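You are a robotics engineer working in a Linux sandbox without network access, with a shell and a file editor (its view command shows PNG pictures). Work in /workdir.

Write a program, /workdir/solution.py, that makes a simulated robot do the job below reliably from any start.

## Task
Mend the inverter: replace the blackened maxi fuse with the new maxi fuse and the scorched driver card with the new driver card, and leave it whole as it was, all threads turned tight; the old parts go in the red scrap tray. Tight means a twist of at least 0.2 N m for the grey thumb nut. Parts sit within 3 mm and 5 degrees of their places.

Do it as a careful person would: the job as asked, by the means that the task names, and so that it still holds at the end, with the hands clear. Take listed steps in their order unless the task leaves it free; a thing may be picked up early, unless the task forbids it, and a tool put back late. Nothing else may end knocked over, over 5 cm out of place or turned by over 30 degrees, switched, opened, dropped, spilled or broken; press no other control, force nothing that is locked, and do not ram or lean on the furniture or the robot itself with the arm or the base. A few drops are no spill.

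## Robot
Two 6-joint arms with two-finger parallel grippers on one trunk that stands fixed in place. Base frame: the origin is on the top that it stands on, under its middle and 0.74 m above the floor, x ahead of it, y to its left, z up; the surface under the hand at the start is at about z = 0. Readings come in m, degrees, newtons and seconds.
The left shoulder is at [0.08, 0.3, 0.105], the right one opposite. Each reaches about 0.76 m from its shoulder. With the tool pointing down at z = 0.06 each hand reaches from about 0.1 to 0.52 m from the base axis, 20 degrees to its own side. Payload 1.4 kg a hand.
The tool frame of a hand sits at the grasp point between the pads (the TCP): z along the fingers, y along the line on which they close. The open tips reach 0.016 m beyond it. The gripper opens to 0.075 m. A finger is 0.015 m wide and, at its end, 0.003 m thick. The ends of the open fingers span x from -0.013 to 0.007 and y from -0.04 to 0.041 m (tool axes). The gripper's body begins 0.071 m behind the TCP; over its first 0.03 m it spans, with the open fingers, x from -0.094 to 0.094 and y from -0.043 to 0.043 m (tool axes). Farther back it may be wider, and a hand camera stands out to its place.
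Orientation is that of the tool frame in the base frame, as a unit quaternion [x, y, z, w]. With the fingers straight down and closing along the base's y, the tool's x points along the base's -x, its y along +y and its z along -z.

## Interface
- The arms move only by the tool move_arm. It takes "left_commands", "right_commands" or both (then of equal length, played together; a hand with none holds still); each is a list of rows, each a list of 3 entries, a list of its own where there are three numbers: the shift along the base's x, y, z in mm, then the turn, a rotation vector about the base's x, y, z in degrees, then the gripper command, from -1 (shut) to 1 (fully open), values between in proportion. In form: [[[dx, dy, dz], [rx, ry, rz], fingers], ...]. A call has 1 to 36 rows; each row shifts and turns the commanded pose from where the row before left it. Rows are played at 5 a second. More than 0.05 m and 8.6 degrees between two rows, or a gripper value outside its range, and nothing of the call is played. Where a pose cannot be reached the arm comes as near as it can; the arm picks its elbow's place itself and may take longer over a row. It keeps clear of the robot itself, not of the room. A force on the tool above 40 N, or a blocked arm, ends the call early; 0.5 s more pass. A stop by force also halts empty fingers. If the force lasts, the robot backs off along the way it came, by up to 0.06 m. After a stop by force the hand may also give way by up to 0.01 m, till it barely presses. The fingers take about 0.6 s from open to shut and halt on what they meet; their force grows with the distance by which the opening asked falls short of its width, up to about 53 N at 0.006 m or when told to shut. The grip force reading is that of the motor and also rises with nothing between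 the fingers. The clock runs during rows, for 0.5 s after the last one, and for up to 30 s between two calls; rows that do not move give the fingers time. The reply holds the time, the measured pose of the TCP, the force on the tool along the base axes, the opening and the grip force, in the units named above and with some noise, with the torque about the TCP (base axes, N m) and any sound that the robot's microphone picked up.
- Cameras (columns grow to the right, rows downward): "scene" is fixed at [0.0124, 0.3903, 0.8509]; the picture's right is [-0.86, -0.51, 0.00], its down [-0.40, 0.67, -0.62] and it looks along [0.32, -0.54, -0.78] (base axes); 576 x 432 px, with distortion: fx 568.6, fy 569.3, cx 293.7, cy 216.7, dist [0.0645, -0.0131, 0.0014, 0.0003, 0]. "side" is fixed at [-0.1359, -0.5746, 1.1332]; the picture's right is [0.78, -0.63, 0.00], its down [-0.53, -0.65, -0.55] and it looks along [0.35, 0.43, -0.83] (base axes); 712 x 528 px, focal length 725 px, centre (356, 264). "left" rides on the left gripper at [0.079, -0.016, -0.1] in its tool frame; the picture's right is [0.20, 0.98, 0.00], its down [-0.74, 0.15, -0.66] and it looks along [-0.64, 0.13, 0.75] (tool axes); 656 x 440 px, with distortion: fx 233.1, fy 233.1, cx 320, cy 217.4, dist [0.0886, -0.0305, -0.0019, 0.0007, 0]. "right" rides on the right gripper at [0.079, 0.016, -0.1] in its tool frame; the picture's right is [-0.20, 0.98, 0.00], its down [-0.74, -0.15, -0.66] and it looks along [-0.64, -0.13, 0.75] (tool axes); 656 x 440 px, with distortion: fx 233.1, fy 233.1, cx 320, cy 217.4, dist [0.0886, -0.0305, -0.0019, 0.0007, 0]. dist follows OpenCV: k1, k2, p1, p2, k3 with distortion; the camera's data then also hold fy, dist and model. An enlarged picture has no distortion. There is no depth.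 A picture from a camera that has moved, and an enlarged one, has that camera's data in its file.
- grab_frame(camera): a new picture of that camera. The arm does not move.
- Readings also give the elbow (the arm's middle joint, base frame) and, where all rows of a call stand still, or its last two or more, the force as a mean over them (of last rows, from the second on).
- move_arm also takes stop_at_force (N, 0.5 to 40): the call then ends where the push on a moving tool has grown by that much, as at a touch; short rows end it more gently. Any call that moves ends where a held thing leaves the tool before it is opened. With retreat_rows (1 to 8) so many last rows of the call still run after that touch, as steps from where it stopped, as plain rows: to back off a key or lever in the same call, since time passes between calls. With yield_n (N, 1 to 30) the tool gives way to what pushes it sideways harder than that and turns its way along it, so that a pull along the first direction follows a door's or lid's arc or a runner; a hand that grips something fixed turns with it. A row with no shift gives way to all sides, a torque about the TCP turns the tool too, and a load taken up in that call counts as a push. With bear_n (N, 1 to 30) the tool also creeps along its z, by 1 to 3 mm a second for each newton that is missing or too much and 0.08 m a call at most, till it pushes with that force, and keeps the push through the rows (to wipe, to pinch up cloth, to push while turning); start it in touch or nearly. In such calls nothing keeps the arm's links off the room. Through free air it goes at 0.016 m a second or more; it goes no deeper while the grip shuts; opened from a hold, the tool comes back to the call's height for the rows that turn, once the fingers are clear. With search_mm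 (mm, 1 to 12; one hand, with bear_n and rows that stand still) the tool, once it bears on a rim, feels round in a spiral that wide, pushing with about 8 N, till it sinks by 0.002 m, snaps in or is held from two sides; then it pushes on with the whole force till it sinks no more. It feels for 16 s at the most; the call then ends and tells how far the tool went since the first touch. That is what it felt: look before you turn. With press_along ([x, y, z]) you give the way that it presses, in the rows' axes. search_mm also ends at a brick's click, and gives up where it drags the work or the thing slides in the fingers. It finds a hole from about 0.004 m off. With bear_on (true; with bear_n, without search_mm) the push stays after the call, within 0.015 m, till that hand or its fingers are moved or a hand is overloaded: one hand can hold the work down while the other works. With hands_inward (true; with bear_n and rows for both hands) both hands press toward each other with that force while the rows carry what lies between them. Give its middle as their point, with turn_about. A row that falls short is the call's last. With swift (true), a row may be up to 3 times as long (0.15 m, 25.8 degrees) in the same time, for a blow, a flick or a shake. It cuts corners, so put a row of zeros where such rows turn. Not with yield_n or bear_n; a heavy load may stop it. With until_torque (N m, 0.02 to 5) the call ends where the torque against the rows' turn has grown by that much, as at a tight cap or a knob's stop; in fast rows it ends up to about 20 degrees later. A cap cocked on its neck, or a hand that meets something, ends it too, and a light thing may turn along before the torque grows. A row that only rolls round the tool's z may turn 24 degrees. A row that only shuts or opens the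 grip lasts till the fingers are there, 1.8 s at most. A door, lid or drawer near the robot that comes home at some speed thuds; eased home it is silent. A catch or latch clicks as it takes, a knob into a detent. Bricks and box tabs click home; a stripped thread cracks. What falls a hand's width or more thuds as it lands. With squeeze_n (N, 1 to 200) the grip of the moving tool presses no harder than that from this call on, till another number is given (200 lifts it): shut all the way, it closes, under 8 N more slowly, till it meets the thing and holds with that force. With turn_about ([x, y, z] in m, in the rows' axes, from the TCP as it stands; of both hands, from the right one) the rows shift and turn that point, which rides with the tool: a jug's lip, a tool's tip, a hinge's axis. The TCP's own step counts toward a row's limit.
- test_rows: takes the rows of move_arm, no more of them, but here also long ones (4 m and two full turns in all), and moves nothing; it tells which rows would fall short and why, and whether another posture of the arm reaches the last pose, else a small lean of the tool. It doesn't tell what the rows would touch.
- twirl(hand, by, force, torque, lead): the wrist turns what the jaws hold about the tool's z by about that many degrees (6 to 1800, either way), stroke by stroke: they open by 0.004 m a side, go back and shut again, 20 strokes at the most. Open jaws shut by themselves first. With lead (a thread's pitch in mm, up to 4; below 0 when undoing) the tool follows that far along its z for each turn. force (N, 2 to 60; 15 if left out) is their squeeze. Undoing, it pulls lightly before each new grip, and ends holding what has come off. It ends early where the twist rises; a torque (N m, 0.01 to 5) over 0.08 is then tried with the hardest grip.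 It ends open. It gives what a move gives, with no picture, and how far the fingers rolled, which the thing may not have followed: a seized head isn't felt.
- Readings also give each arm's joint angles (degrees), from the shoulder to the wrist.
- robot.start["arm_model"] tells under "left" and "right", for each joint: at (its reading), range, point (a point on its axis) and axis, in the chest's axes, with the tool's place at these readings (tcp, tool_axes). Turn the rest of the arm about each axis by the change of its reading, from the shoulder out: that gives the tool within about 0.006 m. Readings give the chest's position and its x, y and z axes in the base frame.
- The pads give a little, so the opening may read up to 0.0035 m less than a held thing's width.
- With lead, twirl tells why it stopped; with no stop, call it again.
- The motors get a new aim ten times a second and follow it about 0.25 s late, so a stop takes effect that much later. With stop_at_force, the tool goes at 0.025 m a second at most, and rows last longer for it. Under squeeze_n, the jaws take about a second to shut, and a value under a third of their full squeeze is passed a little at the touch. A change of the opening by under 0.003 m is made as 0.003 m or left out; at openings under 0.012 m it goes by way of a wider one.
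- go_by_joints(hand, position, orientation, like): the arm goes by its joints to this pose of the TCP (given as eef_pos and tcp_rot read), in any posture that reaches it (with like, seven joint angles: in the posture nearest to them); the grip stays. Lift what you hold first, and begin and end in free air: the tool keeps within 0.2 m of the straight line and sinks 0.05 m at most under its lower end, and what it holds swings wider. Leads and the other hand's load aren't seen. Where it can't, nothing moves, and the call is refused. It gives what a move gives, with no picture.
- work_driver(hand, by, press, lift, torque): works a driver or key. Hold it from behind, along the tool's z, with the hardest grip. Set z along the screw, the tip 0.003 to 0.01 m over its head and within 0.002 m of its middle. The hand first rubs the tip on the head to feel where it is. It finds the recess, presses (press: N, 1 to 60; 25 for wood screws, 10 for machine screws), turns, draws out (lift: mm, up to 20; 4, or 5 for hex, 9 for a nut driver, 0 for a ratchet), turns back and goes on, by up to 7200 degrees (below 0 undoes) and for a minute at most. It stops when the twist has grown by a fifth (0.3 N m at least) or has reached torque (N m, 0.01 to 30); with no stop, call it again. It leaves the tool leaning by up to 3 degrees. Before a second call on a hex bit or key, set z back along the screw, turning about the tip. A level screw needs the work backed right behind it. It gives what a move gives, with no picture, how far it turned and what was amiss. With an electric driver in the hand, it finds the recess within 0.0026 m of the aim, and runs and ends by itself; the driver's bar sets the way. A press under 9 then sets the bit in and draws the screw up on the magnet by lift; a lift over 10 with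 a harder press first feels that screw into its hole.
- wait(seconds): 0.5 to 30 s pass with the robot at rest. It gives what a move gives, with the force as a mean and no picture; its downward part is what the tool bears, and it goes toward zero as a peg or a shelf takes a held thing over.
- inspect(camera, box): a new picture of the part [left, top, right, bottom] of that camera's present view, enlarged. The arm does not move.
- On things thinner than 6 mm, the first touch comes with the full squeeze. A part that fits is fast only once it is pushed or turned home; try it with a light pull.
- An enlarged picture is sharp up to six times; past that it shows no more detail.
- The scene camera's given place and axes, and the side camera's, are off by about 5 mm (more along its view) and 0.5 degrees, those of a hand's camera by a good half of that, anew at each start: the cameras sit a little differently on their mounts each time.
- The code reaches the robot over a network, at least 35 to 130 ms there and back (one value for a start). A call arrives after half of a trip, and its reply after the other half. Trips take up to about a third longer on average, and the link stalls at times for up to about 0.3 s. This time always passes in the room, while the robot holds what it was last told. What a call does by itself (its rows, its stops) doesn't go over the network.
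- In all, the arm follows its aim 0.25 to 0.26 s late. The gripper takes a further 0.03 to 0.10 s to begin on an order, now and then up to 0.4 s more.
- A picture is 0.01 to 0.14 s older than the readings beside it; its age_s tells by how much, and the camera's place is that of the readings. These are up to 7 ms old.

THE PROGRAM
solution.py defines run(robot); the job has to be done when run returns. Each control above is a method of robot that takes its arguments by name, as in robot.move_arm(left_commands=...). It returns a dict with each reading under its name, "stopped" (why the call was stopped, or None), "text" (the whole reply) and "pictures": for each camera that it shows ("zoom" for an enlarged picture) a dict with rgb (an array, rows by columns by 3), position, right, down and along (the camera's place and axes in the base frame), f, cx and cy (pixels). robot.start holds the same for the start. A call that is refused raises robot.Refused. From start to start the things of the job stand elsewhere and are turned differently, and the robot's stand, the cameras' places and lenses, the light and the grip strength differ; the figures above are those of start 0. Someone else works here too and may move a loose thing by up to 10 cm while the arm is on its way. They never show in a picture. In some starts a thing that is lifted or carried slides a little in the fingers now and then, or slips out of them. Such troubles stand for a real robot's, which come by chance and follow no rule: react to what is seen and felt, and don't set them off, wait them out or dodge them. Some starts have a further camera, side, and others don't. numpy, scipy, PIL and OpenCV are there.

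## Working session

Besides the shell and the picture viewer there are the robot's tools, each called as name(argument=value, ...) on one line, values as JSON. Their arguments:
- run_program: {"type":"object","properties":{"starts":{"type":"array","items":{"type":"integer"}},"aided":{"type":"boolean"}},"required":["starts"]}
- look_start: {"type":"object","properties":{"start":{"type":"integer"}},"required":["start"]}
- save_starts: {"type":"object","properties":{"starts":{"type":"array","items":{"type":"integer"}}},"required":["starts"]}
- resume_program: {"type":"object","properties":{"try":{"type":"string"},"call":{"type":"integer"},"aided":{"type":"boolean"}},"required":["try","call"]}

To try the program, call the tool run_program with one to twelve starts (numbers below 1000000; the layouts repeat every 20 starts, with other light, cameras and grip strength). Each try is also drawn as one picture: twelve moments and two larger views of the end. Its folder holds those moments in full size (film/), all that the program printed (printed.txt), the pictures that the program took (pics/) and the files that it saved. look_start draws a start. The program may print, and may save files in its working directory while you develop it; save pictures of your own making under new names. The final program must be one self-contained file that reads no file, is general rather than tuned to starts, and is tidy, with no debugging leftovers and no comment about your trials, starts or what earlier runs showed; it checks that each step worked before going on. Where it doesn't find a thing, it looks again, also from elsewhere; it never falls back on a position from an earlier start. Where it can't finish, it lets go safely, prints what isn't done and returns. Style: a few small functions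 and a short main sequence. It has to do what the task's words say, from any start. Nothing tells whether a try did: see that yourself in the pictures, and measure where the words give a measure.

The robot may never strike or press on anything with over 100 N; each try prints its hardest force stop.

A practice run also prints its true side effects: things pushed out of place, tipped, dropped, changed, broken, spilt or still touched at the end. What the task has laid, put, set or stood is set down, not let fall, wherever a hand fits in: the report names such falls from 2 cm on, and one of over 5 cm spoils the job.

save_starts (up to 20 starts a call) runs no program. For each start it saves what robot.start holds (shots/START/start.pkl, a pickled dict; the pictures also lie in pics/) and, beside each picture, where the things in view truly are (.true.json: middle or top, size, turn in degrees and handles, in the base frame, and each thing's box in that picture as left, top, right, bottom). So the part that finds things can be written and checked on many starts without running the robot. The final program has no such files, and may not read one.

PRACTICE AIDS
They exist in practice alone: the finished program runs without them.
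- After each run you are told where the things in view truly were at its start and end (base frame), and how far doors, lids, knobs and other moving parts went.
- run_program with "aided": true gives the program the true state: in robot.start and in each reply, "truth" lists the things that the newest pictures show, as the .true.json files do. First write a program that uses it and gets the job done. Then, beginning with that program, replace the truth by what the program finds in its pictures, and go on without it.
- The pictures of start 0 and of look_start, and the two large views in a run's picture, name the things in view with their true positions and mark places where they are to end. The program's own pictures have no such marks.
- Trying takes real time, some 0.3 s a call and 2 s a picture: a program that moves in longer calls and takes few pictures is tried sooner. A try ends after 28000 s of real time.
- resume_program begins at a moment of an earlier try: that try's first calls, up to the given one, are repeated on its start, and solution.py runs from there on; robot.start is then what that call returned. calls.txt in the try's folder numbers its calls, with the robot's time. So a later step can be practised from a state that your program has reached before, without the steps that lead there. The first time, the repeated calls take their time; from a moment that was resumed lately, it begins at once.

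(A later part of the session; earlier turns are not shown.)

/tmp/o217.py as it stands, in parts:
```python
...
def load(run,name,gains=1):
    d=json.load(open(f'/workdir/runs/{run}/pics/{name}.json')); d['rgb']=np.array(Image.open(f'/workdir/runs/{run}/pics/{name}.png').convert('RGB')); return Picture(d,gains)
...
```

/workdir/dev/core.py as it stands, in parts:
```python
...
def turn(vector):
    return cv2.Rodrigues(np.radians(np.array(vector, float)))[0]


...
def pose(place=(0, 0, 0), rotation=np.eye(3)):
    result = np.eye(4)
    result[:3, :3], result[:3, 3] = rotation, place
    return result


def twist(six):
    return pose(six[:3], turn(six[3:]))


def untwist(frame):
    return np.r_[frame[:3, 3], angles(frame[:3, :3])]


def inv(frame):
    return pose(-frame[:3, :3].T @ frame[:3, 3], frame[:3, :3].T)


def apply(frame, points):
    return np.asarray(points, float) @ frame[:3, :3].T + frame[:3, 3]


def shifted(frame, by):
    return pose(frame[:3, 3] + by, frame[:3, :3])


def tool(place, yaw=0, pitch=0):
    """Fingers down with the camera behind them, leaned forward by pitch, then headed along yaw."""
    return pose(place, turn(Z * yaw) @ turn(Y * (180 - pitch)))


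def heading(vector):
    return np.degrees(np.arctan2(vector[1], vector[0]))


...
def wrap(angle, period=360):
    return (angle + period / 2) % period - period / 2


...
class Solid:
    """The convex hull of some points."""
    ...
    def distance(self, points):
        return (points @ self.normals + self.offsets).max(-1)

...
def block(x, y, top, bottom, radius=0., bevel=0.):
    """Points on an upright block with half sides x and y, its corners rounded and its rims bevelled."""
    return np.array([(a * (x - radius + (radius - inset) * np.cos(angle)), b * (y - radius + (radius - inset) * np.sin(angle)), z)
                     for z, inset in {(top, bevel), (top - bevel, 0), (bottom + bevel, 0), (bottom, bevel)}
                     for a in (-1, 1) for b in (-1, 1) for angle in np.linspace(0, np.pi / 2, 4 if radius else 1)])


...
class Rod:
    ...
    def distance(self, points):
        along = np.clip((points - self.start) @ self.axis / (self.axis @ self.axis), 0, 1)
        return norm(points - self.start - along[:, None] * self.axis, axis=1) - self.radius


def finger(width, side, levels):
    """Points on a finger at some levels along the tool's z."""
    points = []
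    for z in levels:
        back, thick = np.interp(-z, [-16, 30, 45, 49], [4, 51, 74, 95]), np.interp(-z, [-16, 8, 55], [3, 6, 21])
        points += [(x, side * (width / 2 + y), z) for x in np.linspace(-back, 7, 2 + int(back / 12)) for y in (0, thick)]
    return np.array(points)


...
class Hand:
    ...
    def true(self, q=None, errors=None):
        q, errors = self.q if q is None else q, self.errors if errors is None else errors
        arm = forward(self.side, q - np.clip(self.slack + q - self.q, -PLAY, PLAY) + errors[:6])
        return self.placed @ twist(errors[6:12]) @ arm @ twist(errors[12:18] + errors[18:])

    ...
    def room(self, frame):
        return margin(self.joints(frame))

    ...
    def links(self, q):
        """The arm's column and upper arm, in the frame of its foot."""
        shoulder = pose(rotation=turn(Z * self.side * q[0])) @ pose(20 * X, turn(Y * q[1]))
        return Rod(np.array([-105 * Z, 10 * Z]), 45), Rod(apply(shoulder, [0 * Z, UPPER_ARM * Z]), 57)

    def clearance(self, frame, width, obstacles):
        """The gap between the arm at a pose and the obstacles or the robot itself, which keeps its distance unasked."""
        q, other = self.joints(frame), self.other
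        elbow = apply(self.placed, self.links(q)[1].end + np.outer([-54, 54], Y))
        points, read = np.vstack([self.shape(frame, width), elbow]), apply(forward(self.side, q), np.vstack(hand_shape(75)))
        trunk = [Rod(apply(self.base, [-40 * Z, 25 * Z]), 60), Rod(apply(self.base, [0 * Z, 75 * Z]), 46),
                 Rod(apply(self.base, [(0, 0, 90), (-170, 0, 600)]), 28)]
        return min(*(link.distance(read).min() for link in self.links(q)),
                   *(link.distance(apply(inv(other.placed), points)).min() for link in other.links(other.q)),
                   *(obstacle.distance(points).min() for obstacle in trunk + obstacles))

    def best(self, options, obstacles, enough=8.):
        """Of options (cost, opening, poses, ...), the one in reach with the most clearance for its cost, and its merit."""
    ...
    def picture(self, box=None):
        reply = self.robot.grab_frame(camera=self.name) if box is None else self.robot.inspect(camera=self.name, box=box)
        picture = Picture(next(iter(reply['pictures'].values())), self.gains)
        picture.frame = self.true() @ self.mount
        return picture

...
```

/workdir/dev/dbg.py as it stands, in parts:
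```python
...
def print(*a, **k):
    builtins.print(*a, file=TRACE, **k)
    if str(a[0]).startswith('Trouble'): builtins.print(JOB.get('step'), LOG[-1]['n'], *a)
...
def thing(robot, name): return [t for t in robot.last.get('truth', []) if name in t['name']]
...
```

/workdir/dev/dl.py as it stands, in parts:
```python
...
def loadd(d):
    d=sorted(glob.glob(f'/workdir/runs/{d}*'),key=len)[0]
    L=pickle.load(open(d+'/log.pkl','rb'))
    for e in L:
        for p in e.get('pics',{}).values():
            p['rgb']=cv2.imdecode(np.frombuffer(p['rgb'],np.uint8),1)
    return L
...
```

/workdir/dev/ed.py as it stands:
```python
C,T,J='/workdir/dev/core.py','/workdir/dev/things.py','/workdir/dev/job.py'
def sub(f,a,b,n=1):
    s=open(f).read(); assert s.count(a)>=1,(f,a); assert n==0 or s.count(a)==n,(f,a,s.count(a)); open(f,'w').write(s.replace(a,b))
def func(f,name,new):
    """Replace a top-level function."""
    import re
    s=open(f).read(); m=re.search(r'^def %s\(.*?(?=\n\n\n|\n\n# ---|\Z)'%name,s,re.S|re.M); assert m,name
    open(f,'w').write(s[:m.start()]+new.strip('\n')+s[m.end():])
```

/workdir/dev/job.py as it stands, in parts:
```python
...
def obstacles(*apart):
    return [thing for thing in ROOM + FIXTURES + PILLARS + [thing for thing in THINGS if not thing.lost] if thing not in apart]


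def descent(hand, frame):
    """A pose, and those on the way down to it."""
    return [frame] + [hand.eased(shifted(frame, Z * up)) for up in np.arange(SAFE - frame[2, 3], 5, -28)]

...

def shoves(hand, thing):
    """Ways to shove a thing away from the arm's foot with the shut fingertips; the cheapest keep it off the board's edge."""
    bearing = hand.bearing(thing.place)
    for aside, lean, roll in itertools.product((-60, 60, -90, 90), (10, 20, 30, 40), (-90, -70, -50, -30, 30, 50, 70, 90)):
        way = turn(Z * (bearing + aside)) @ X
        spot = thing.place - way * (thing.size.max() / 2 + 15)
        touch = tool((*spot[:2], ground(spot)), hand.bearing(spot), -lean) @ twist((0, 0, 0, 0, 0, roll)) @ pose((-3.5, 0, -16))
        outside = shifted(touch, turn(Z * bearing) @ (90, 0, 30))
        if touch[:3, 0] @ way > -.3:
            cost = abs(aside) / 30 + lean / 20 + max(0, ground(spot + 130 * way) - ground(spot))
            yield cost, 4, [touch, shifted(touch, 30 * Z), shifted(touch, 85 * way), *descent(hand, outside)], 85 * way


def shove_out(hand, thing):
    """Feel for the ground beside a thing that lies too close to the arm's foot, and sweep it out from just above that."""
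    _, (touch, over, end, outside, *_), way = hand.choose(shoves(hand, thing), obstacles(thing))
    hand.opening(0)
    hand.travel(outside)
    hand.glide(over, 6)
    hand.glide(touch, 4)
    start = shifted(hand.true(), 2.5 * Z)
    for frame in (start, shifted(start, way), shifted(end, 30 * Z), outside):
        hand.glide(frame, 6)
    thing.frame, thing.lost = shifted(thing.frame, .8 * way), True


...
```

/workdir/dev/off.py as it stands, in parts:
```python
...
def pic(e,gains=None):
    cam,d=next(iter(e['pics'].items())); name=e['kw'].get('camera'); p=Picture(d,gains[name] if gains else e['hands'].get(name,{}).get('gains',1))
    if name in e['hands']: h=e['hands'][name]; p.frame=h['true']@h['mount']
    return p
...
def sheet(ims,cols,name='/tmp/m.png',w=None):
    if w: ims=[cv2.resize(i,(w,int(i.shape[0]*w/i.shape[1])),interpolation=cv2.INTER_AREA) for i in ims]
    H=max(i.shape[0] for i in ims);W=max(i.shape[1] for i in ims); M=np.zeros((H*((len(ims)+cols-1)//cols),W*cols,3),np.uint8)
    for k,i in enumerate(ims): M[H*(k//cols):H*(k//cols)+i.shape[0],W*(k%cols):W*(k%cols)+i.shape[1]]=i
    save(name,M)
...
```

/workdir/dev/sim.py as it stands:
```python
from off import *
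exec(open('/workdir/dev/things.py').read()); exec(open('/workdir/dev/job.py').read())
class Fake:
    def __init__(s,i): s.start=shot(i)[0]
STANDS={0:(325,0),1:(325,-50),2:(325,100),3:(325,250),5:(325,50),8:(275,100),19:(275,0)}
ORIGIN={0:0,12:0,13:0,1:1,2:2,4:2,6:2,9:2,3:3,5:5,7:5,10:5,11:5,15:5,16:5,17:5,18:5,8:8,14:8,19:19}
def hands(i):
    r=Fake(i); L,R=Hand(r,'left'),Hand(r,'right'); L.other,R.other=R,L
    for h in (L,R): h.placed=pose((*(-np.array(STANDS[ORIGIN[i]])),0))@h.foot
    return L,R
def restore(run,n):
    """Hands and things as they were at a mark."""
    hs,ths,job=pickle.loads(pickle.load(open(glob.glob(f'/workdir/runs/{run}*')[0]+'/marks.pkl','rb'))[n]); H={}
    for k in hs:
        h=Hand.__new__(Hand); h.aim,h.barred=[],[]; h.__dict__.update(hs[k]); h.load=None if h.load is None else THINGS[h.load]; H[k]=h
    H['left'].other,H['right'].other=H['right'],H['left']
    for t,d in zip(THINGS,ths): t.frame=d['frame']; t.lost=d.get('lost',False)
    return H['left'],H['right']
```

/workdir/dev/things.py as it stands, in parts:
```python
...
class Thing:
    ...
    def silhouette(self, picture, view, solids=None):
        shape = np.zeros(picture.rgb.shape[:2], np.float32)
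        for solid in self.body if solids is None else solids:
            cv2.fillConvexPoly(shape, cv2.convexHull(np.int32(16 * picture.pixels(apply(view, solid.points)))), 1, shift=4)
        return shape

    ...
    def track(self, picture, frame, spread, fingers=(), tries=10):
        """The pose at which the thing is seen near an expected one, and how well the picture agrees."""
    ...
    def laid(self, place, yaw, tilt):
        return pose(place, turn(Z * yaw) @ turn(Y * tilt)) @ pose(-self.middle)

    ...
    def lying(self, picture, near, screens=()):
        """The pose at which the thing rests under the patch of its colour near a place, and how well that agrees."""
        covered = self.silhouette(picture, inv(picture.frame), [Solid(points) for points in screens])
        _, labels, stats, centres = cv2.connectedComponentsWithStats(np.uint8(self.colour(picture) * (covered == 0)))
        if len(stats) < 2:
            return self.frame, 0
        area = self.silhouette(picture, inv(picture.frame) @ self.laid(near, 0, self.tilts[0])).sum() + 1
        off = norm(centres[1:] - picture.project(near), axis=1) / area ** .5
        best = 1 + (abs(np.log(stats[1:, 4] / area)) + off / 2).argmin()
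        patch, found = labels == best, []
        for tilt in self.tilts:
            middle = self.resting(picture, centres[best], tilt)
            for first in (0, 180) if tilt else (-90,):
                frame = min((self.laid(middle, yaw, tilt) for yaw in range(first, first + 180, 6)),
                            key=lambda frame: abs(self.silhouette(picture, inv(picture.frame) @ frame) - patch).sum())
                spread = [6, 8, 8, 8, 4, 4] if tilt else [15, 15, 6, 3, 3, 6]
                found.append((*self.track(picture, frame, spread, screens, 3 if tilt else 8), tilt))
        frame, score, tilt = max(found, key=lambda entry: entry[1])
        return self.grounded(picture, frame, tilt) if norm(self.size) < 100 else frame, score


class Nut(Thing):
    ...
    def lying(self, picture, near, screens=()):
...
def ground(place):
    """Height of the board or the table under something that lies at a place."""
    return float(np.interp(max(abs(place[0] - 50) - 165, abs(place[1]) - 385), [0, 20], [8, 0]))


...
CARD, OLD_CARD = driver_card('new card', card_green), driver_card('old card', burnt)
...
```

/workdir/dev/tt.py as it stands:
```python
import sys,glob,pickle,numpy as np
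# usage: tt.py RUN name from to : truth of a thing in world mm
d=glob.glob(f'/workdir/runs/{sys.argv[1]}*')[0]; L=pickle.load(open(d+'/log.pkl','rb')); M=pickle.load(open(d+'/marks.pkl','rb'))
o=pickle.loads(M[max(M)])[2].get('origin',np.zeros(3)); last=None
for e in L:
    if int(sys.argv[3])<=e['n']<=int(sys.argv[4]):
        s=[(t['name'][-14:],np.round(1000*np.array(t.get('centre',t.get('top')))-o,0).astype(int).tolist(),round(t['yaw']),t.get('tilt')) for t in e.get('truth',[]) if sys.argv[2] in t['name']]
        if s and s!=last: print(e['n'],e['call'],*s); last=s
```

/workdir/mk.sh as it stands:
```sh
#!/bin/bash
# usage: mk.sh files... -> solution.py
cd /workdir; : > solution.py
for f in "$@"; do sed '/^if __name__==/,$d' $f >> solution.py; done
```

View /tmp/m.png

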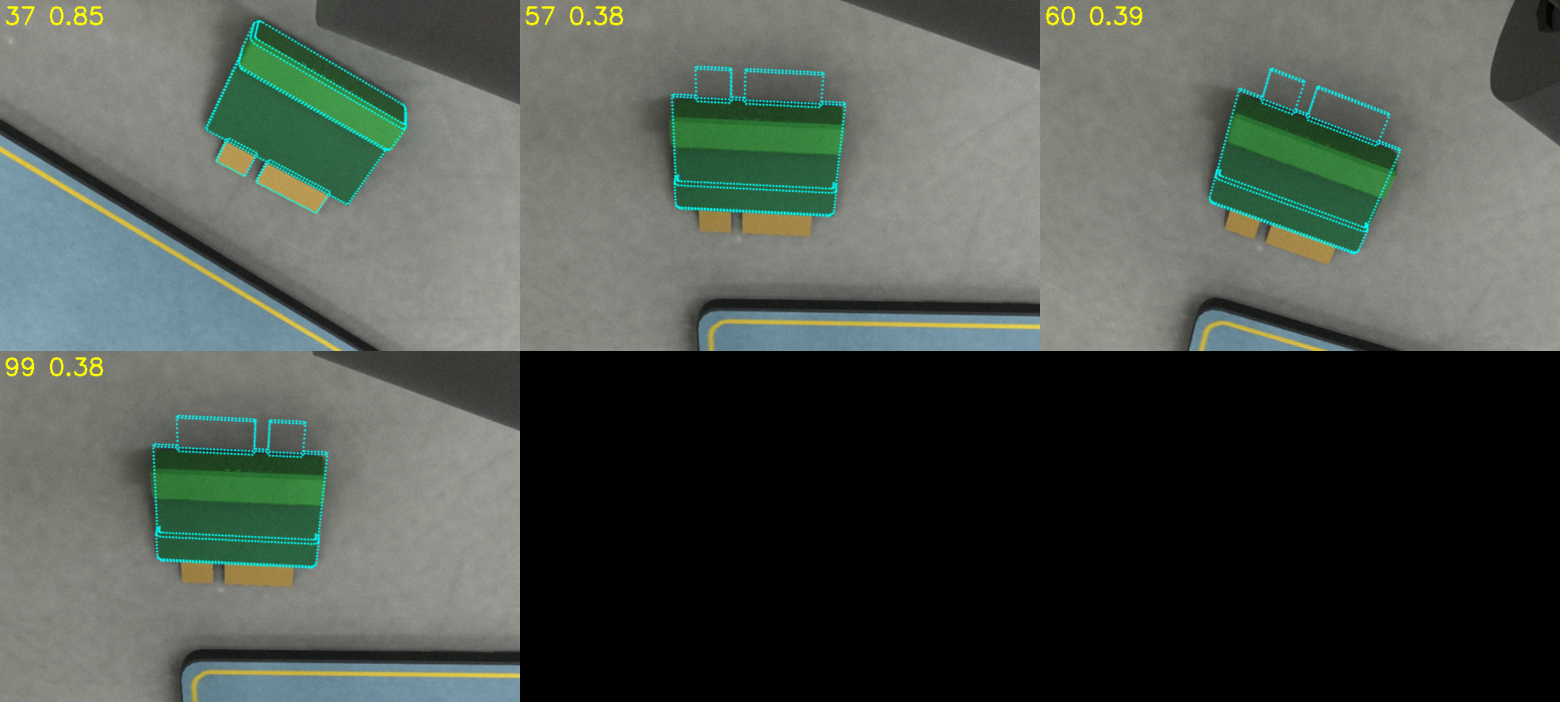

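```bash
cd /workdir && export PYTHONPATH=$PYTHONPATH:/workdir/dev && python3 - <<'EOF'
from ed import *
sub(T, """            for first in (0, 180) if tilt else (-90,):
                frame = min((self.laid(middle, yaw, tilt) for yaw in range(first, first + 180, 6)),
                            key=lambda frame: abs(self.silhouette(picture, inv(picture.frame) @ frame) - patch).sum())
                spread = [6, 8, 8, 8, 4, 4] if tilt else [15, 15, 6, 3, 3, 6]
                found.append((*self.track(picture, frame, spread, screens, 3 if tilt else 8), tilt))
""", """            misfit = {yaw: abs(self.silhouette(picture, inv(picture.frame) @ self.laid(middle, yaw, tilt)) - patch).sum()
                      for yaw in range(-90, 270 if tilt else 90, 6)}
            first, spread = min(misfit, key=misfit.get), [6, 8, 8, 8, 4, 4] if tilt else [15, 15, 6, 3, 3, 6]
            backward = [yaw for yaw in misfit if abs(wrap(yaw - first)) > 140]
            for yaw in (first, min(backward, key=misfit.get)) if tilt else (first,):
                found.append((*self.track(picture, self.laid(middle, yaw, tilt), spread, screens, 3 if tilt else 8), tilt))
""")
EOF
cat > /tmp/ly.py <<'EOF'
from sim import *
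import sys
Lg=loadd('/workdir/runs/046_start213/log.pkl') if 0 else pickle.load(open('/workdir/runs/046_start213/log.pkl','rb'))
from PIL import Image
import io
for e in Lg:
    if e['n'] in (23,37,43,57,60,99) and 'seen' in e:
        for c in e['pics']: e['pics'][c]['rgb']=cv2.imdecode(np.frombuffer(e['pics'][c]['rgb'],np.uint8),1)
        p=pic(e); p.frame=e['seen'][2]
        f,s=CARD.lying(p,e['seen'][4],[]); print(e['n'],'%.2f -> %.2f'%(e['seen'][3],s),untwist(f).round(1))
EOF
python3 /tmp/ly.py; ./mk.sh dev/core.py dev/things.py dev/job.py dev/dbg.py dev/r_t213.py
```

```text
23 0.55 -> 0.55 [-198.8 -350.8    6.6    3.2  -84.1    6.9]
37 0.85 -> 0.85 [-182.7 -290.2    7.6    4.2  -80.1    4.9]
43 0.77 -> 0.77 [-183.  -290.4    7.6    4.7  -80.3    4.7]
57 0.38 -> 0.79 [-178.1 -363.6    7.6   -1.8  -80.4   -1.5]
60 0.39 -> 0.81 [-178.3 -363.2    7.6   -2.   -80.4   -1.9]
99 0.38 -> 0.80 [-177.8 -363.     7.6   -1.8  -80.3   -1.6]
```

resume_program(try="040_start213", call=728, aided=true)

```text
start 213: the program ran to its end; ended at 1459 s after 194 calls; force stops 3, the hardest at 45 N; side effects: none; picture: runs/047_start213/film.png
truly, at the start (base frame, m): inverter guard middle [0.325, 0.0, 0.069], turned -90.0 degrees; inverter cover middle [0.325, 0.0, 0.067], turned -90.0 degrees; new maxi fuse middle [0.141, -0.161, 0.005], turned -22.0 degrees; new driver card middle [0.199, -0.272, 0.008], turned -100.0 degrees; grey thumb nut middle [0.274, 0.086, 0.088], turned -90.0 degrees; grey thumb nut middle [0.376, 0.086, 0.088], turned -90.0 degrees; grey thumb nut middle [0.273, -0.086, 0.088], turned -90.0 degrees; grey thumb nut middle [0.376, -0.086, 0.088], turned -90.0 degrees; inv scrap top [0.367, -0.193, 0.012], turned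 152.0 degrees; red scrap tray middle [0.367, -0.193, 0.021], turned 152.0 degrees; inverter chassis middle [0.325, 0.006, 0.048], turned -90.0 degrees; repair kit board middle [0.375, 0.0, 0.011], turned -90.0 degrees; inverter leaflet middle [0.643, 0.0, 0.133], turned -90.0 degrees
truly, at the end (base frame, m): inverter guard middle [0.46, 0.245, 0.022], turned -90.0 degrees; inverter cover middle [0.31, 0.246, 0.045], turned -90.0 degrees; new maxi fuse middle [0.301, 0.03, 0.037], turned -90.0 degrees; new driver card middle [0.049, -0.424, 0.004], turned 177.0 degrees; grey thumb nut middle [0.44, 0.086, 0.017], turned -108.0 degrees; grey thumb nut middle [0.476, 0.055, 0.017], turned -176.0 degrees; grey thumb nut middle [0.443, -0.083, 0.017], turned -140.0 degrees; grey thumb nut middle [0.444, -0.026, 0.017], turned -115.0 degrees; blackened maxi fuse middle [0.397, -0.202, 0.017], turned -112.0 degrees; scorched driver card middle [0.347, -0.191, 0.016], turned -177.0 degrees; inv scrap top [0.367, -0.193, 0.012], turned 152.0 degrees; inverter chassis middle [0.325, 0.006, 0.048], turned -90.0 degrees; repair kit board middle [0.375, 0.0, 0.011], turned -90.0 degrees; red scrap tray middle [0.367, -0.193, 0.021], turned 152.0 degrees
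11 40 Trouble: the right hand has no room.
11 66 Trouble: the right hand has no room.
11 92 Trouble: the right hand has no room.
solution.py:265: RuntimeWarning: overflow encountered in square
  nearness = np.exp(-cv2.distanceTransform((lines < .12).astype(np.uint8), cv2.DIST_L2, 3) ** 2 / 18)
11 120 Trouble: the right arm was stopped on its way.
11 135 Trouble: the right arm was stopped on its way.
11 152 Trouble: the right arm was stopped on its way.
11 171 Trouble: the right arm was stopped on its way.
11 188 Trouble: the right arm was stopped on its way.
False 191
```

```bash
cd /workdir && export PYTHONPATH=$PYTHONPATH:/workdir/dev; sed -n '/mark 18/,$p' runs/047_start213/trace.txt | grep -E 'chose|seen|Trouble|jaws' | head -50 | cut -c1-130;  python3 dev/tt.py 047_start213 "new driver" 20 320 | cut -c1-150 | uniq -f2 | head -20
```

```text
chose gap 20.0 cost 8.3 75 yaw 11 pitch 0 [-134.2 -372.2   74.9] 
22 seen new card 0.72 [-198.6 -350.9    7.5    4.1  -80.6    6.3] change [-4.9 -1.  16. ] [  4.1 -80.6   6.3]
chose gap 3.4 cost 4.5 4 yaw 59 pitch -10 [-153.  -312.7   13.3] (array([-43.6, -73. ,   0. ]),)
chose gap 20.0 cost 6.7 75 yaw 14 pitch 2 [-217.7 -407.4  158. ] 
36 seen new card 0.84 [-220.7 -387.3    7.5    1.6  -80.7    3.2] change [12.8 21.  16. ] [  1.6 -80.7   3.2]
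chose gap 20.0 cost 8.0 75 yaw 25 pitch 0 [-176.4 -427.5   74.9] 
40 seen new card 0.77 [-225.8 -382.5    7.4    1.3  -81.     2.7] change [-5.1  4.7 16. ] [  1.3 -81.    2.7]
Trouble: the right hand has no room.
chose gap 20.0 cost 8.0 75 yaw 24 pitch 0 [-182.1 -423.2   74.9] 
47 seen new card 0.82 [-225.5 -382.2    7.4    1.7  -81.     2.9] change [ 0.3  0.3 16. ] [  1.7 -81.    2.9]
chose gap 4.0 cost 4.0 4 yaw 15 pitch -13 [-168.8 -360.9   14.3] (array([-70.3, -47.8,   0. ]),)
chose gap 20.0 cost 6.8 75 yaw 10 pitch -2 [-265.9 -419.6  158. ] 
61 seen new card 0.20 [-223.  -393.5    7.3   -9.4  -80.9   -6. ] change [58.5 23.3 16. ] [ -9.4 -80.9  -6. ]
chose gap 20.0 cost 8.2 75 yaw 20 pitch 0 [-185.3 -440.2   74.9] 
66 seen new card 0.76 [-227.3 -386.6    7.4  -13.1  -80.4  -14.1] change [-2.2  5.3 16. ] [-13.1 -80.4 -14.1]
Trouble: the right hand has no room.
chose gap 20.0 cost 8.1 75 yaw 20 pitch 0 [-187.2 -434.7   74.9] 
73 seen new card 0.79 [-226.8 -386.7    7.3  -13.   -80.5  -14.1] change [ 0.5 -0.  16. ] [-13.  -80.5 -14.1]
chose gap 5.1 cost 3.5 4 yaw 10 pitch -6 [-171.6 -372.4   15.4] (array([-73.4, -42.8,   0. ]),)
chose gap 20.0 cost 6.8 75 yaw -52 pitch 0 [-270.5 -425.7  104.9] 
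88 seen new card 0.83 [-228.9 -401.     7.5  -35.4  -74.9  -39.2] change [52.  12.7 16. ] [-35.4 -74.9 -39.2]
chose gap 20.0 cost 6.5 75 yaw 33 pitch -2 [-218.5 -412.9  158. ] 
92 seen new card 0.75 [-218.7 -394.8    7.5  -33.7  -75.8  -40.2] change [10.3  6.3 16. ] [-33.7 -75.8 -40.2]
Trouble: the right hand has no room.
chose gap 20.0 cost 6.6 75 yaw 18 pitch 2 [-208.2 -406.6  158. ] 
97 seen new card 0.83 [-220.4 -396.     7.5  -33.5  -75.8  -39.8] change [-1.7 -1.1 16. ] [-33.5 -75.8 -39.8]
chose gap 5.7 cost 3.5 4 yaw 25 pitch -3 [-169.1 -389.9   15.5] (array([-75.7, -38.7,   0. ]),)
chose gap 20.0 cost 4.3 75 yaw -12 pitch 0 [-270.4 -438.7   74.9] 
111 seen new card 0.72 [-278.4 -410.7    7.3  -64.8  -62.   -75.4] change [-8.8 12.2 16. ] [-64.8 -62.  -75.4]
chose gap 4.8 cost 4.3 23 yaw -183 pitch -15 [-294.4 -414.4   20.1] (9,)
116 seen new card 0.74 [-286.5 -403.3    9.7  -64.5  -60.8  -74.9] change [-8.1  7.5  2.2] [0.8 0.9 0.3]
Trouble: the right arm was stopped on its way.
chose gap 20.0 cost 7.0 75 yaw -61 pitch 0 [-287.3 -419.   104.9] 
127 seen new card 0.82 [-283.  -413.6    7.2  -65.2  -61.7  -75. ] change [  3.4 -10.4  16. ] [-65.2 -61.7 -75. ]
chose gap 6.0 cost 6.3 23 yaw -23 pitch -15 [-268.  -421.4   20.1] (9,)
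133 seen new card 0.71 [-278.4 -406.     9.6  -63.8  -60.9  -75.8] change [4.7 7.7 1.9] [ 1.6 -0.4  0.2]
Trouble: the right arm was stopped on its way.
chose gap 20.0 cost 6.9 75 yaw -57 pitch 0 [-279.2 -421.7  104.9] 
142 seen new card 0.82 [-278.6 -413.6    7.3  -64.7  -61.6  -75.3] change [-0.2 -7.7 16. ] [-64.7 -61.6 -75.3]
chose gap 3.2 cost 6.3 23 yaw -163 pitch -15 [-277.7 -420.7   20.2] (9,)
148 seen new card 0.70 [-282.6 -407.2   10.8  -64.2  -61.   -75.2] change [-3.9  6.4  3.2] [0.7 0.3 0.3]
Trouble: the right arm was stopped on its way.
chose gap 20.0 cost 6.9 75 yaw -58 pitch 0 [-283.3 -423.   104.9] 
159 seen new card 0.81 [-279.1 -413.5    7.3  -64.9  -61.7  -75.2] change [ 3.5 -6.4 16. ] [-64.9 -61.7 -75.2]
chose gap 2.2 cost 6.0 23 yaw -163 pitch 0 [-274.4 -419.4   21.6] (9,)
165 seen new card 0.75 [-280.5 -407.1   10.7  -63.6  -60.2  -75.8] change [-1.4  6.6  2.9] [1.8 0.1 0.1]
Trouble: the right arm was stopped on its way.
chose gap 20.0 cost 6.9 75 yaw -58 pitch 0 [-281.2 -422.8  104.9] 
179 seen new card 0.81 [-278.4 -413.6    7.3  -65.1  -61.6  -75.1] change [ 2.  -6.6 16. ] [-65.1 -61.6 -75.1]
chose gap 1.1 cost 6.0 23 yaw -23 pitch 0 [-283.7 -419.    21.7] (9,)
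20 move_arm ('ew driver card', [-178, -348, 4], -83, 80)
30 move_arm ('ew driver card', [-205, -380, 4], -87, 80)
31 move_arm ('ew driver card', [-205, -381, 4], -87, 80)
55 move_arm ('ew driver card', [-209, -384, 4], -92, 81)
56 move_arm ('ew driver card', [-207, -391, 4], -108, 80)
81 move_arm ('ew driver card', [-209, -394, 4], -108, 80)
82 move_arm ('ew driver card', [-210, -407, 4], -138, 80)
104 move_arm ('ew driver card', [-276, -424, 4], 178, 80)
105 move_arm ('ew driver card', [-276, -424, 4], 177, 80)
```

```bash
cd /workdir && sed -n '/^111 seen/,/^135/p' runs/047_start213/trace.txt | cut -c1-260; grep '!!' runs/047_start213/trace.txt | cut -c1-250
```

```text
111 seen new card 0.72 [-278.4 -410.7    7.3  -64.8  -62.   -75.4] change [-8.8 12.2 16. ] [-64.8 -62.  -75.4]
chose gap 4.8 cost 4.3 23 yaw -183 pitch -15 [-294.4 -414.4   20.1] (9,)
114 travel r p[-290.5 -409.5   69.7] e[ 3.9  4.9 19.6][ 0.8 -1.8  0. ] F [-6.8  1.6 25.5] lag [ 1.2  1.9  3.9 -6.8  1.   1.5] w 23.1 0.6
115 fix r 0 [0. 0. 0. 0. 0. 0.]
116 seen new card 0.74 [-286.5 -403.3    9.7  -64.5  -60.8  -74.9] change [-8.1  7.5  2.2] [0.8 0.9 0.3]
117 glide r p[-292.4 -408.4   68.5] e[10.1 -1.5 28.2][-0.5 -4.7 -1.6] F [-7.3 -1.4 30.5] lag [ 0.5  1.7  4.9 -9.   4.2 -0.6] w 23.1 0.1
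119 !! move_arm stopped in row 3 (right hand): the force on the tool passed its limit at 45 N (the readings are from after the stop) (hand on the robot's body); the commanded pose is now the measured one
Trouble: the right arm was stopped on its way.
123 glide r p[-292.  -406.7  136.1] e[ 0.   2.3 -1.9][ 1.1  0.4 -0.8] F [ 2.  -1.2 -3.3] lag [-0.5 -0.4 -1.   0.6 -1.6 -1.7] w 23.1 0.0
chose gap 20.0 cost 7.0 75 yaw -61 pitch 0 [-287.3 -419.   104.9] 
125 travel r p[-288.  -420.   103.2] e[-0.7 -1.  -1.7][-0.2  0.4  0.6] F [ 1.2 -3.   2.5] lag [-0.6 -0.7  0.7 -0.4 -1.  -0.3] w 75.0 0.0
126 fix r 2 [-1.9  3.6 -0.2 -0.3 -0.3  0. ]
127 seen new card 0.82 [-283.  -413.6    7.2  -65.2  -61.7  -75. ] change [  3.4 -10.4  16. ] [-65.2 -61.7 -75. ]
129 travel r p[-113.5 -438.6  145.1] e[ 1.7  1.4 -4.9][0.6 0.5 0.4] F [-3.8  1.5 -3.7] lag [ 0.2  0.5 -1.3 -0.4 -0.6  0.4] w 75.0 0.0
chose gap 6.0 cost 6.3 23 yaw -23 pitch -15 [-268.  -421.4   20.1] (9,)
131 travel r p[-272.2 -416.9   67.5] e[-4.2  4.5 17.4][1.5 1.4 0.1] F [ 6.2 -1.  25.4] lag [-0.4  1.7  3.6 -6.3 -1.3 -0.7] w 23.4 0.8
132 fix r 124 [-2.5  1.  -2.6 -0.4  0.3 -0.2]
133 seen new card 0.71 [-278.4 -406.     9.6  -63.8  -60.9  -75.8] change [4.7 7.7 1.9] [ 1.6 -0.4  0.2]
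134 !! move_arm right hand out of reach, approached as far as the arm can: row 2 (row 2: the arm would meet the robot's body; short by 0.005 m and 1.0 degrees)
Trouble: the right arm was stopped on its way.
138 glide r p[-266.5 -418.   135.5] e[ 1.8 -0.1 -2.5][ 0.4 -1.2  0.3] F [-3.   1.  -3.2] lag [ 1.  -0.7 -0.9  1.1  1.8  1.6] w 23.4 0.1
chose gap 20.0 cost 6.9 75 yaw -57 pitch 0 [-279.2 -421.7  104.9] 
140 travel r p[-279.4 -422.5  104.8] e[-0.2 -0.7 -0.1][ 0.5  0.1 -0.3] F [ 0.6 -0.1  2. ] lag [-0.3  0.1  1.  -0.7 -0.7 -0.9] w 74.7 0.0
141 fix r 4 [ 0.2 -0.2  0.1  0.   0.   0. ]
142 seen new card 0.82 [-278.6 -413.6    7.3  -64.7  -61.6  -75.3] change [-0.2 -7.7 16. ] [-64.7 -61.6 -75.3]
144 travel r p[-116.2 -438.5  147.3] e[-1.   1.5 -2.7][ 0.7  0.4 -0. ] F [-3.3  0.6 -3.1] lag [ 0.6  0.6 -1.  -0.7 -0.3  0.6] w 74.7 0.0
chose gap 3.2 cost 6.3 23 yaw -163 pitch -15 [-277.7 -420.7   20.2] (9,)
146 travel r p[-274.9 -415.4   70.4] e[ 2.8  5.3 20.2][ 1.4 -1.5  0.1] F [-8.1  0.1 24.6] lag [ 0.8  1.8  4.  -7.   0.9  1.2] w 23.4 0.7
147 fix r 0 [-0.  0.  0.  0.  0. -0.]
148 seen new card 0.70 [-282.6 -407.2   10.8  -64.2  -61.   -75.2] change [-3.9  6.4  3.2] [0.7 0.3 0.3]
149 glide r p[-276.6 -414.5   69.4] e[ 5.1 -0.3 27.9][ 0.5 -3.  -1. ] F [-8.8 -4.4 32.6] lag [ 0.3  1.8  5.5 -8.6  2.9 -0.5] w 23.1 0.0
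151 !! move_arm stopped in row 3 (right hand): the force on the tool passed its limit at 41 N (the readings are from after the stop) (hand on the robot's body); the commanded pose is now the measured one
Trouble: the right arm was stopped on its way.
155 glide r p[-277.9 -414.1  135.5] e[-1.6  1.5 -2.5][ 0.6  1.  -0.8] F [ 2.   0.4 -2.7] lag [-0.3 -0.4 -1.1  1.  -1.6 -1.5] w 23.1 0.1
chose gap 20.0 cost 6.9 75 yaw -58 pitch 0 [-283.3 -423.   104.9] 
157 travel r p[-283.8 -424.   103.2] e[-0.5 -1.1 -1.7][ 0.3 -0.1  0.2] F [1.2 0.8 2. ] lag [-0.2  0.1  1.1 -0.7 -0.6 -0.3] w 75.0 0.1
158 fix r 4 [-0.4  0.4 -0.1 -0.1 -0.   0. ]
159 seen new card 0.81 [-279.1 -413.5    7.3  -64.9  -61.7  -75.2] change [ 3.5 -6.4 16. ] [-64.9 -61.7 -75.2]
161 travel r p[-116.9 -439.2  145.5] e[-1.6  0.8 -4.5][0.6 0.5 0.3] F [-3.6  1.6 -3.8] lag [ 0.9  1.  -1.5 -0.7 -0.4  1.2] w 75.0 0.0
chose gap 2.2 cost 6.0 23 yaw -163 pitch 0 [-274.4 -419.4   21.6] (9,)
163 travel r p[-272.7 -412.1   71. ] e[ 1.7  7.3 19.4][ 2.3 -0.9  0.2] F [-2.6 -2.5 27.1] lag [-0.1  1.   4.9 -7.3 -0.8 -0.2] w 23.7 1.8
164 fix r 0 [0. 0. 0. 0. 0. 0.]
165 seen new card 0.75 [-280.5 -407.1   10.7  -63.6  -60.2  -75.8] change [-1.4  6.6  2.9] [1.8 0.1 0.1]
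166 glide r p[-273.6 -411.6   70.9] e[ 2.1  1.3 28.4][-0.7 -0.8  0.2] F [-2.6 -3.6 34.5] lag [ 0.1  1.4  6.2 -7.9  0.5  0.1] w 23.7 0.9
170 !! move_arm right hand out of reach, approached as far as the arm can: row 4 (row 4: the arm would meet the robot's body; short by 0.002 m and 5.0 degrees)
Trouble: the right arm was stopped on its way.
174 glide r p[-273.4 -412.6  132.1] e[ 1.1  0.5 -5.9][ 0.9 -0.3  0.5] F [ 1.8  0.4 -2.6] lag [-0.7 -0.6 -0.9  1.4 -0.7 -1. ] w 23.4 0.2
chose gap 20.0 cost 6.9 75 yaw -58 pitch 0 [-281.2 -422.8  104.9] 
177 travel r p[-281.7 -423.5  104.3] e[-0.5 -0.8 -0.6][-0.   0.2  0.4] F [-0.1 -3.1  1.9] lag [-0.3 -0.6  0.9 -0.6 -0.8 -0.3] w 74.7 0.1
178 fix r 43 [ 4.5  3.2  0.6 -0.2  0.1 -0. ]
179 seen new card 0.81 [-278.4 -413.6    7.3  -65.1  -61.6  -75.1] change [ 2.  -6.6 16. ] [-65.1 -61.6 -75.1]
181 travel r p[-115.  -434.8  145.3] e[ 0.3  5.2 -4.7][0.9 0.8 0.1] F [-4.4  1.5 -4.1] lag [-0.4  0.9 -1.2 -0.8 -0.6 -0.2] w 74.7 0.0
chose gap 1.1 cost 6.0 23 yaw -23 pitch 0 [-283.7 -419.    21.7] (9,)
183 travel r p[-284.1 -412.2   70.1] e[-0.4  6.7 18.4][ 2.3  0.2 -0.1] F [ 5.1 -1.9 27.9] lag [-0.5  0.8  4.8 -6.8 -0.6 -0.9] w 23.4 0.9
184 fix r 35 [ 0.6  1.1  0.7  0.1  0.2 -0.2]
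185 seen new card 0.66 [-278.4 -407.6    9.2  -63.7  -61.6  -76. ] change [0.2 6.  1.6] [ 1.  -1.   0.2]
186 glide r p[-284.3 -411.3   69.7] e[-0.7  1.7 28.5][-0.2  0.  -0.1] F [ 2.9 -1.6 38.7] lag [-0.3  1.2  6.5 -8.  -0.7 -0.7] w 23.4 1.8
187 !! move_arm stopped in row 2 (right hand): the force on the tool passed its limit at 42 N (the readings are from after the stop) (hand on the robot's body); the commanded pose is now the measured one
Trouble: the right arm was stopped on its way.
191 glide r p[-283.2 -415.   137.1] e[ 0.9 -0.8 -0.9][-0.3 -0.2  0.1] F [-2.6 -0.3 -1.3] lag [ 0.2 -0.6 -0.8  0.9  0.9  0.5] w 23.1 0.1
False 191
119 !! move_arm stopped in row 3 (right hand): the force on the tool passed its limit at 45 N (the readings are from after the stop) (hand on the robot's body); the commanded pose is now the measured one
134 !! move_arm right hand out of reach, approached as far as the arm can: row 2 (row 2: the arm would meet the robot's body; short by 0.005 m and 1.0 degrees)
151 !! move_arm stopped in row 3 (right hand): the force on the tool passed its limit at 41 N (the readings are from after the stop) (hand on the robot's body); the commanded pose is now the measured one
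170 !! move_arm right hand out of reach, approached as far as the arm can: row 4 (row 4: the arm would meet the robot's body; short by 0.002 m and 5.0 degrees)
187 !! move_arm stopped in row 2 (right hand): the force on the tool passed its limit at 42 N (the readings are from after the stop) (hand on the robot's body); the commanded pose is now the measured one
```

```bash
cd /workdir && export PYTHONPATH=$PYTHONPATH:/workdir/dev && python3 - <<'EOF'
from sim import *
Lg=pickle.load(open('/workdir/runs/047_start213/log.pkl','rb')); ims=[]
for e in Lg:
    if e['n'] in (110,115,132,184):
        d=next(iter(e['pics'].values())); ims.append(cv2.imdecode(np.frombuffer(d['rgb'],np.uint8),1)); print(e['n'],e['hands']['right']['q'].round())
sheet(ims,2,w=600)
EOF
```

```text
110 [-79. -28. 137.  68.  92. -72.]
115 [-138.  -20.  137.   71.   81.   39.]
132 [-66. -18. 137.  70. 103. -47.]
184 [-85. -32. 139.  71.  92. -67.]
```

View /tmp/m.png

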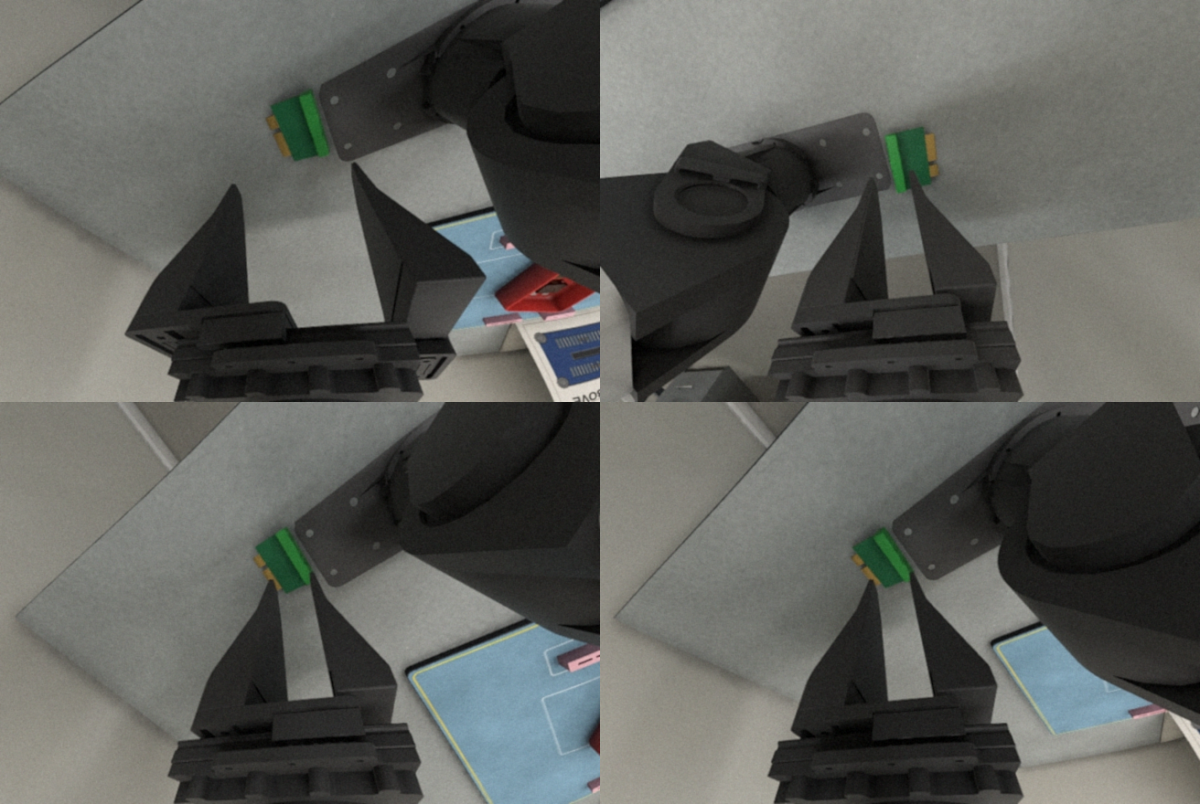

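```bash
cd /workdir && export PYTHONPATH=$PYTHONPATH:/workdir/dev && python3 - <<'EOF'
from ed import *
sub(C, """def finger(width, side, levels):""", """PLINTH = Solid(block(36, 100, -48, -105))  # in the frame of an arm's foot


def finger(width, side, levels):""")
sub(C, """        return min(*(link.distance(read).min() for link in self.links(q)),
                   *(link.distance(apply(inv(other.placed), points)).min() for link in other.links(other.q)),
""", """        return min(*(link.distance(read).min() for link in (PLINTH, *self.links(q))),
                   *(link.distance(apply(inv(other.placed), points)).min() for link in (PLINTH, *other.links(other.q))),
""")
func(J, 'shoves', '''def shoves(hand, thing):
    """Ways to shove a thing away from the arm's foot with the shut fingertips; the cheapest keep it off the board's edge."""
    bearing, middle = hand.bearing(thing.place), apply(thing.frame, -9 * Z)
    for aside, lean, roll in itertools.product((-60, 60, -75, 75, -90, 90), (10, 20, 30, 40), range(-90, 91, 20)):
        way = turn(Z * (bearing + aside)) @ X
        spot, end = middle - way * (thing.size.max() / 2 + 15), middle + 75 * way
        touch = tool((*spot[:2], ground(spot)), hand.bearing(spot), -lean) @ twist((0, 0, 0, 0, 0, roll)) @ pose((-3.5, 0, -16))
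        outside = shifted(touch, turn(Z * bearing) @ (90, 0, 30))
        if touch[:3, 0] @ way > -.3:
            cost = lean / 20 + max(0, ground(end) - ground(spot)) - PLINTH.distance(apply(inv(hand.placed), end)) / 10
            yield cost, 4, [touch, shifted(touch, 30 * Z), shifted(touch, 90 * way), *descent(hand, outside)], 90 * way
''')
sub(J, "start = shifted(hand.true(), 2.5 * Z)", "start = shifted(hand.true(), 2 * Z)")
sub(C, "nearness = np.exp(-cv2.distanceTransform((lines < .12).astype(np.uint8), cv2.DIST_L2, 3) ** 2 / 18)", "nearness = np.exp(-cv2.distanceTransform((lines < .12).astype(np.uint8), cv2.DIST_L2, 3).clip(0, 50) ** 2 / 18)")
EOF
sed -n 300,330p dev/core.py; cat > /tmp/near5.py <<'EOF'
from sim import *
L,R=restore('044',25); CARD.lost=False
o,m=R.best(shoves(R,CARD),obstacles(CARD)); print(m,o[0],o[3],untwist(o[2][0]))
EOF
time python3 /tmp/near5.py; ./mk.sh dev/core.py dev/things.py dev/job.py dev/dbg.py dev/r_t213.py
```

```text
    """Mask of the pixels whose hue lies in a range and whose saturation is above least."""
    hue, saturation, value = cv2.cvtColor(blur(picture.rgb, .7), cv2.COLOR_RGB2HSV).transpose(2, 0, 1)
    return ((hue - hues[0]) % 360 < hues[1] - hues[0]) & (saturation > least) & (value > 30)


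def patches(picture, mask, height):
    """The patches of a mask, each as the points of its rim on a level, the largest first."""
    rims = cv2.findContours(mask.astype(np.uint8), cv2.RETR_EXTERNAL, cv2.CHAIN_APPROX_NONE)[0]
    rims = [picture.on_level(rim, height)[:, :2].astype(np.float32) for rim in rims
            if len(rim) > 12 and (picture.rays(rim) @ picture.frame[2, :3]).max() < -.2]
    return sorted(rims, key=cv2.contourArea, reverse=True)

# ---------------------------------------------------------------- keeping clear


class Solid:
    """The convex hull of some points."""

    def __init__(self, points):
        self.points, self.hull = points, ConvexHull(points)
        planes = np.unique(self.hull.equations.round(4), axis=0)
        self.normals, self.offsets = planes[:, :3].T, planes[:, 3]

    def distance(self, points):
        return (points @ self.normals + self.offsets).max(-1)

    def hides(self, points, eye):
        slopes = (eye - points) @ self.normals + 1e-9
        crossings = -(points @ self.normals + self.offsets + .05) / slopes
        return np.where(slopes < 0, crossings, 0).max(1) < np.where(slopes > 0, crossings, 1).min(1)
Traceback (most recent call last):
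  File "/tmp/near5.py", line 3, in <module>
    o,m=R.best(shoves(R,CARD),obstacles(CARD)); print(m,o[0],o[3],untwist(o[2][0]))
                                                        ~^^^
TypeError: 'NoneType' object is not subscriptable

real	0m4.714s
user	0m4.690s
sys	0m0.067s
```

```bash
cd /workdir && export PYTHONPATH=$PYTHONPATH:/workdir/dev && python3 - <<'EOF'
from ed import *
sub(C, """        return min(*(link.distance(read).min() for link in (PLINTH, *self.links(q))),
""", """        return min(*(link.distance(read).min() for link in self.links(q)), PLINTH.distance(apply(inv(self.placed), points)).min(),
""")
EOF
cat >> /tmp/near5.py <<'EOF'
rows=[]
for cost,w,fr,way in shoves(R,CARD):
    g=[min(R.room(f)-3,R.clearance(f,4,obstacles(CARD))) for f in fr]
    rows.append((min(g),cost,wrap(heading(way)-R.bearing(CARD.place)),np.round(g)))
for r in sorted(rows,key=lambda r:-r[0])[:12]: print(np.round(r[:3],1),r[3])
EOF
sed -i 's/; print(m,o\[0\],o\[3\],untwist(o\[2\]\[0\]))/; print(m, o and (o[0],o[3],untwist(o[2][0])))/' /tmp/near5.py; time python3 /tmp/near5.py; awk 'length>130' dev/core.py dev/job.py dev/things.py | cut -c1-80
```

```text
7.850085141517823 (np.float64(-7.713989387781126), array([64.74, 62.52,  0.  ]), array([-216.86, -387.23,   12.73, -122.6 ,  -86.54,   -3.35]))
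[  0.4  -0.7 -75. ] [ 3.  2.  3. 10.  0.  0.  1.  8.]
[  0.3   0.1 -90. ] [ 3. 11.  3. 10.  0.  0.  1.  7.]
[  0.3   0.6 -90. ] [2. 8. 2. 2. 0. 0. 0. 0.]
[ 0.1 -7.7 75. ] [ 0.  0.  3. 10.  0.  0.  2.  8.]
[-0.2 -6.2 90. ] [ 3.  9. -0. 10.  0.  0.  1.  7.]
[ -0.8  -0.4 -90. ] [ 4.  1. -1. 16.  0.  1.  7. 14.]
[-1.5 -7.2 75. ] [ 0.  0.  1. -2.  0.  0.  0. -2.]
[-1.6 -5.7 90. ] [ 2.  6.  2. -2.  0.  0.  0. -0.]
[ -2.    0.1 -90. ] [ 3.  4. -2.  9.  0.  0.  0.  6.]
[-2.3 -6.2 90. ] [ 3.  5. -2.  9.  0.  0.  0.  7.]
[-2.6 -7.2 75. ] [-3. -3.  2.  3.  0.  0.  0.  0.]
[-3.1 -5.7 90. ] [ 1.  1. -3.  1.  0.  0.  0.  0.]
        show(hand, f'at {untwist(inv(SOCKETS[part].frame @ inv(SOCKETS[part].sea
real	0m8.492s
user	0m8.473s
sys	0m0.051s
```

```bash
cd /workdir && ./mk.sh dev/core.py dev/things.py dev/job.py dev/dbg.py dev/r_t213.py
```

```text
(no output)
```

resume_program(try="040_start213", call=728, aided=true)

```text
start 213: the program ran to its end; ended at 1335 s after 113 calls; force stops 0; side effects: inv card is still touched; picture: runs/048_start213/film.png
truly, at the start (base frame, m): inverter guard middle [0.325, 0.0, 0.069], turned -90.0 degrees; inverter cover middle [0.325, 0.0, 0.067], turned -90.0 degrees; new maxi fuse middle [0.141, -0.161, 0.005], turned -22.0 degrees; new driver card middle [0.199, -0.272, 0.008], turned -100.0 degrees; grey thumb nut middle [0.274, 0.086, 0.088], turned -90.0 degrees; grey thumb nut middle [0.376, 0.086, 0.088], turned -90.0 degrees; grey thumb nut middle [0.273, -0.086, 0.088], turned -90.0 degrees; grey thumb nut middle [0.376, -0.086, 0.088], turned -90.0 degrees; inv scrap top [0.367, -0.193, 0.012], turned 152.0 degrees; red scrap tray middle [0.367, -0.193, 0.021], turned 152.0 degrees;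 inverter chassis middle [0.325, 0.006, 0.048], turned -90.0 degrees; repair kit board middle [0.375, 0.0, 0.011], turned -90.0 degrees; inverter leaflet middle [0.643, 0.0, 0.133], turned -90.0 degrees
truly, at the end (base frame, m): inverter guard middle [0.46, 0.245, 0.022], turned -90.0 degrees; inverter cover middle [0.31, 0.246, 0.045], turned -90.0 degrees; new maxi fuse middle [0.301, 0.03, 0.037], turned -90.0 degrees; new driver card middle [0.086, -0.468, 0.033], turned -88.0 degrees; grey thumb nut middle [0.44, 0.086, 0.017], turned -108.0 degrees; grey thumb nut middle [0.476, 0.055, 0.017], turned -176.0 degrees; grey thumb nut middle [0.443, -0.083, 0.017], turned -140.0 degrees; grey thumb nut middle [0.444, -0.026, 0.017], turned -115.0 degrees; blackened maxi fuse middle [0.397, -0.202, 0.017], turned -112.0 degrees; scorched driver card middle [0.347, -0.191, 0.016], turned -177.0 degrees; inv scrap top [0.367, -0.193, 0.012], turned 152.0 degrees; inverter chassis middle [0.325, 0.006, 0.048], turned -90.0 degrees; repair kit board middle [0.375, 0.0, 0.011], turned -90.0 degrees; red scrap tray middle [0.367, -0.193, 0.021], turned 152.0 degrees
11 42 Trouble: the right hand has no room.
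11 68 Trouble: the right hand has no room.
11 79 Trouble: the right arm was stopped on its way.
True 110
```

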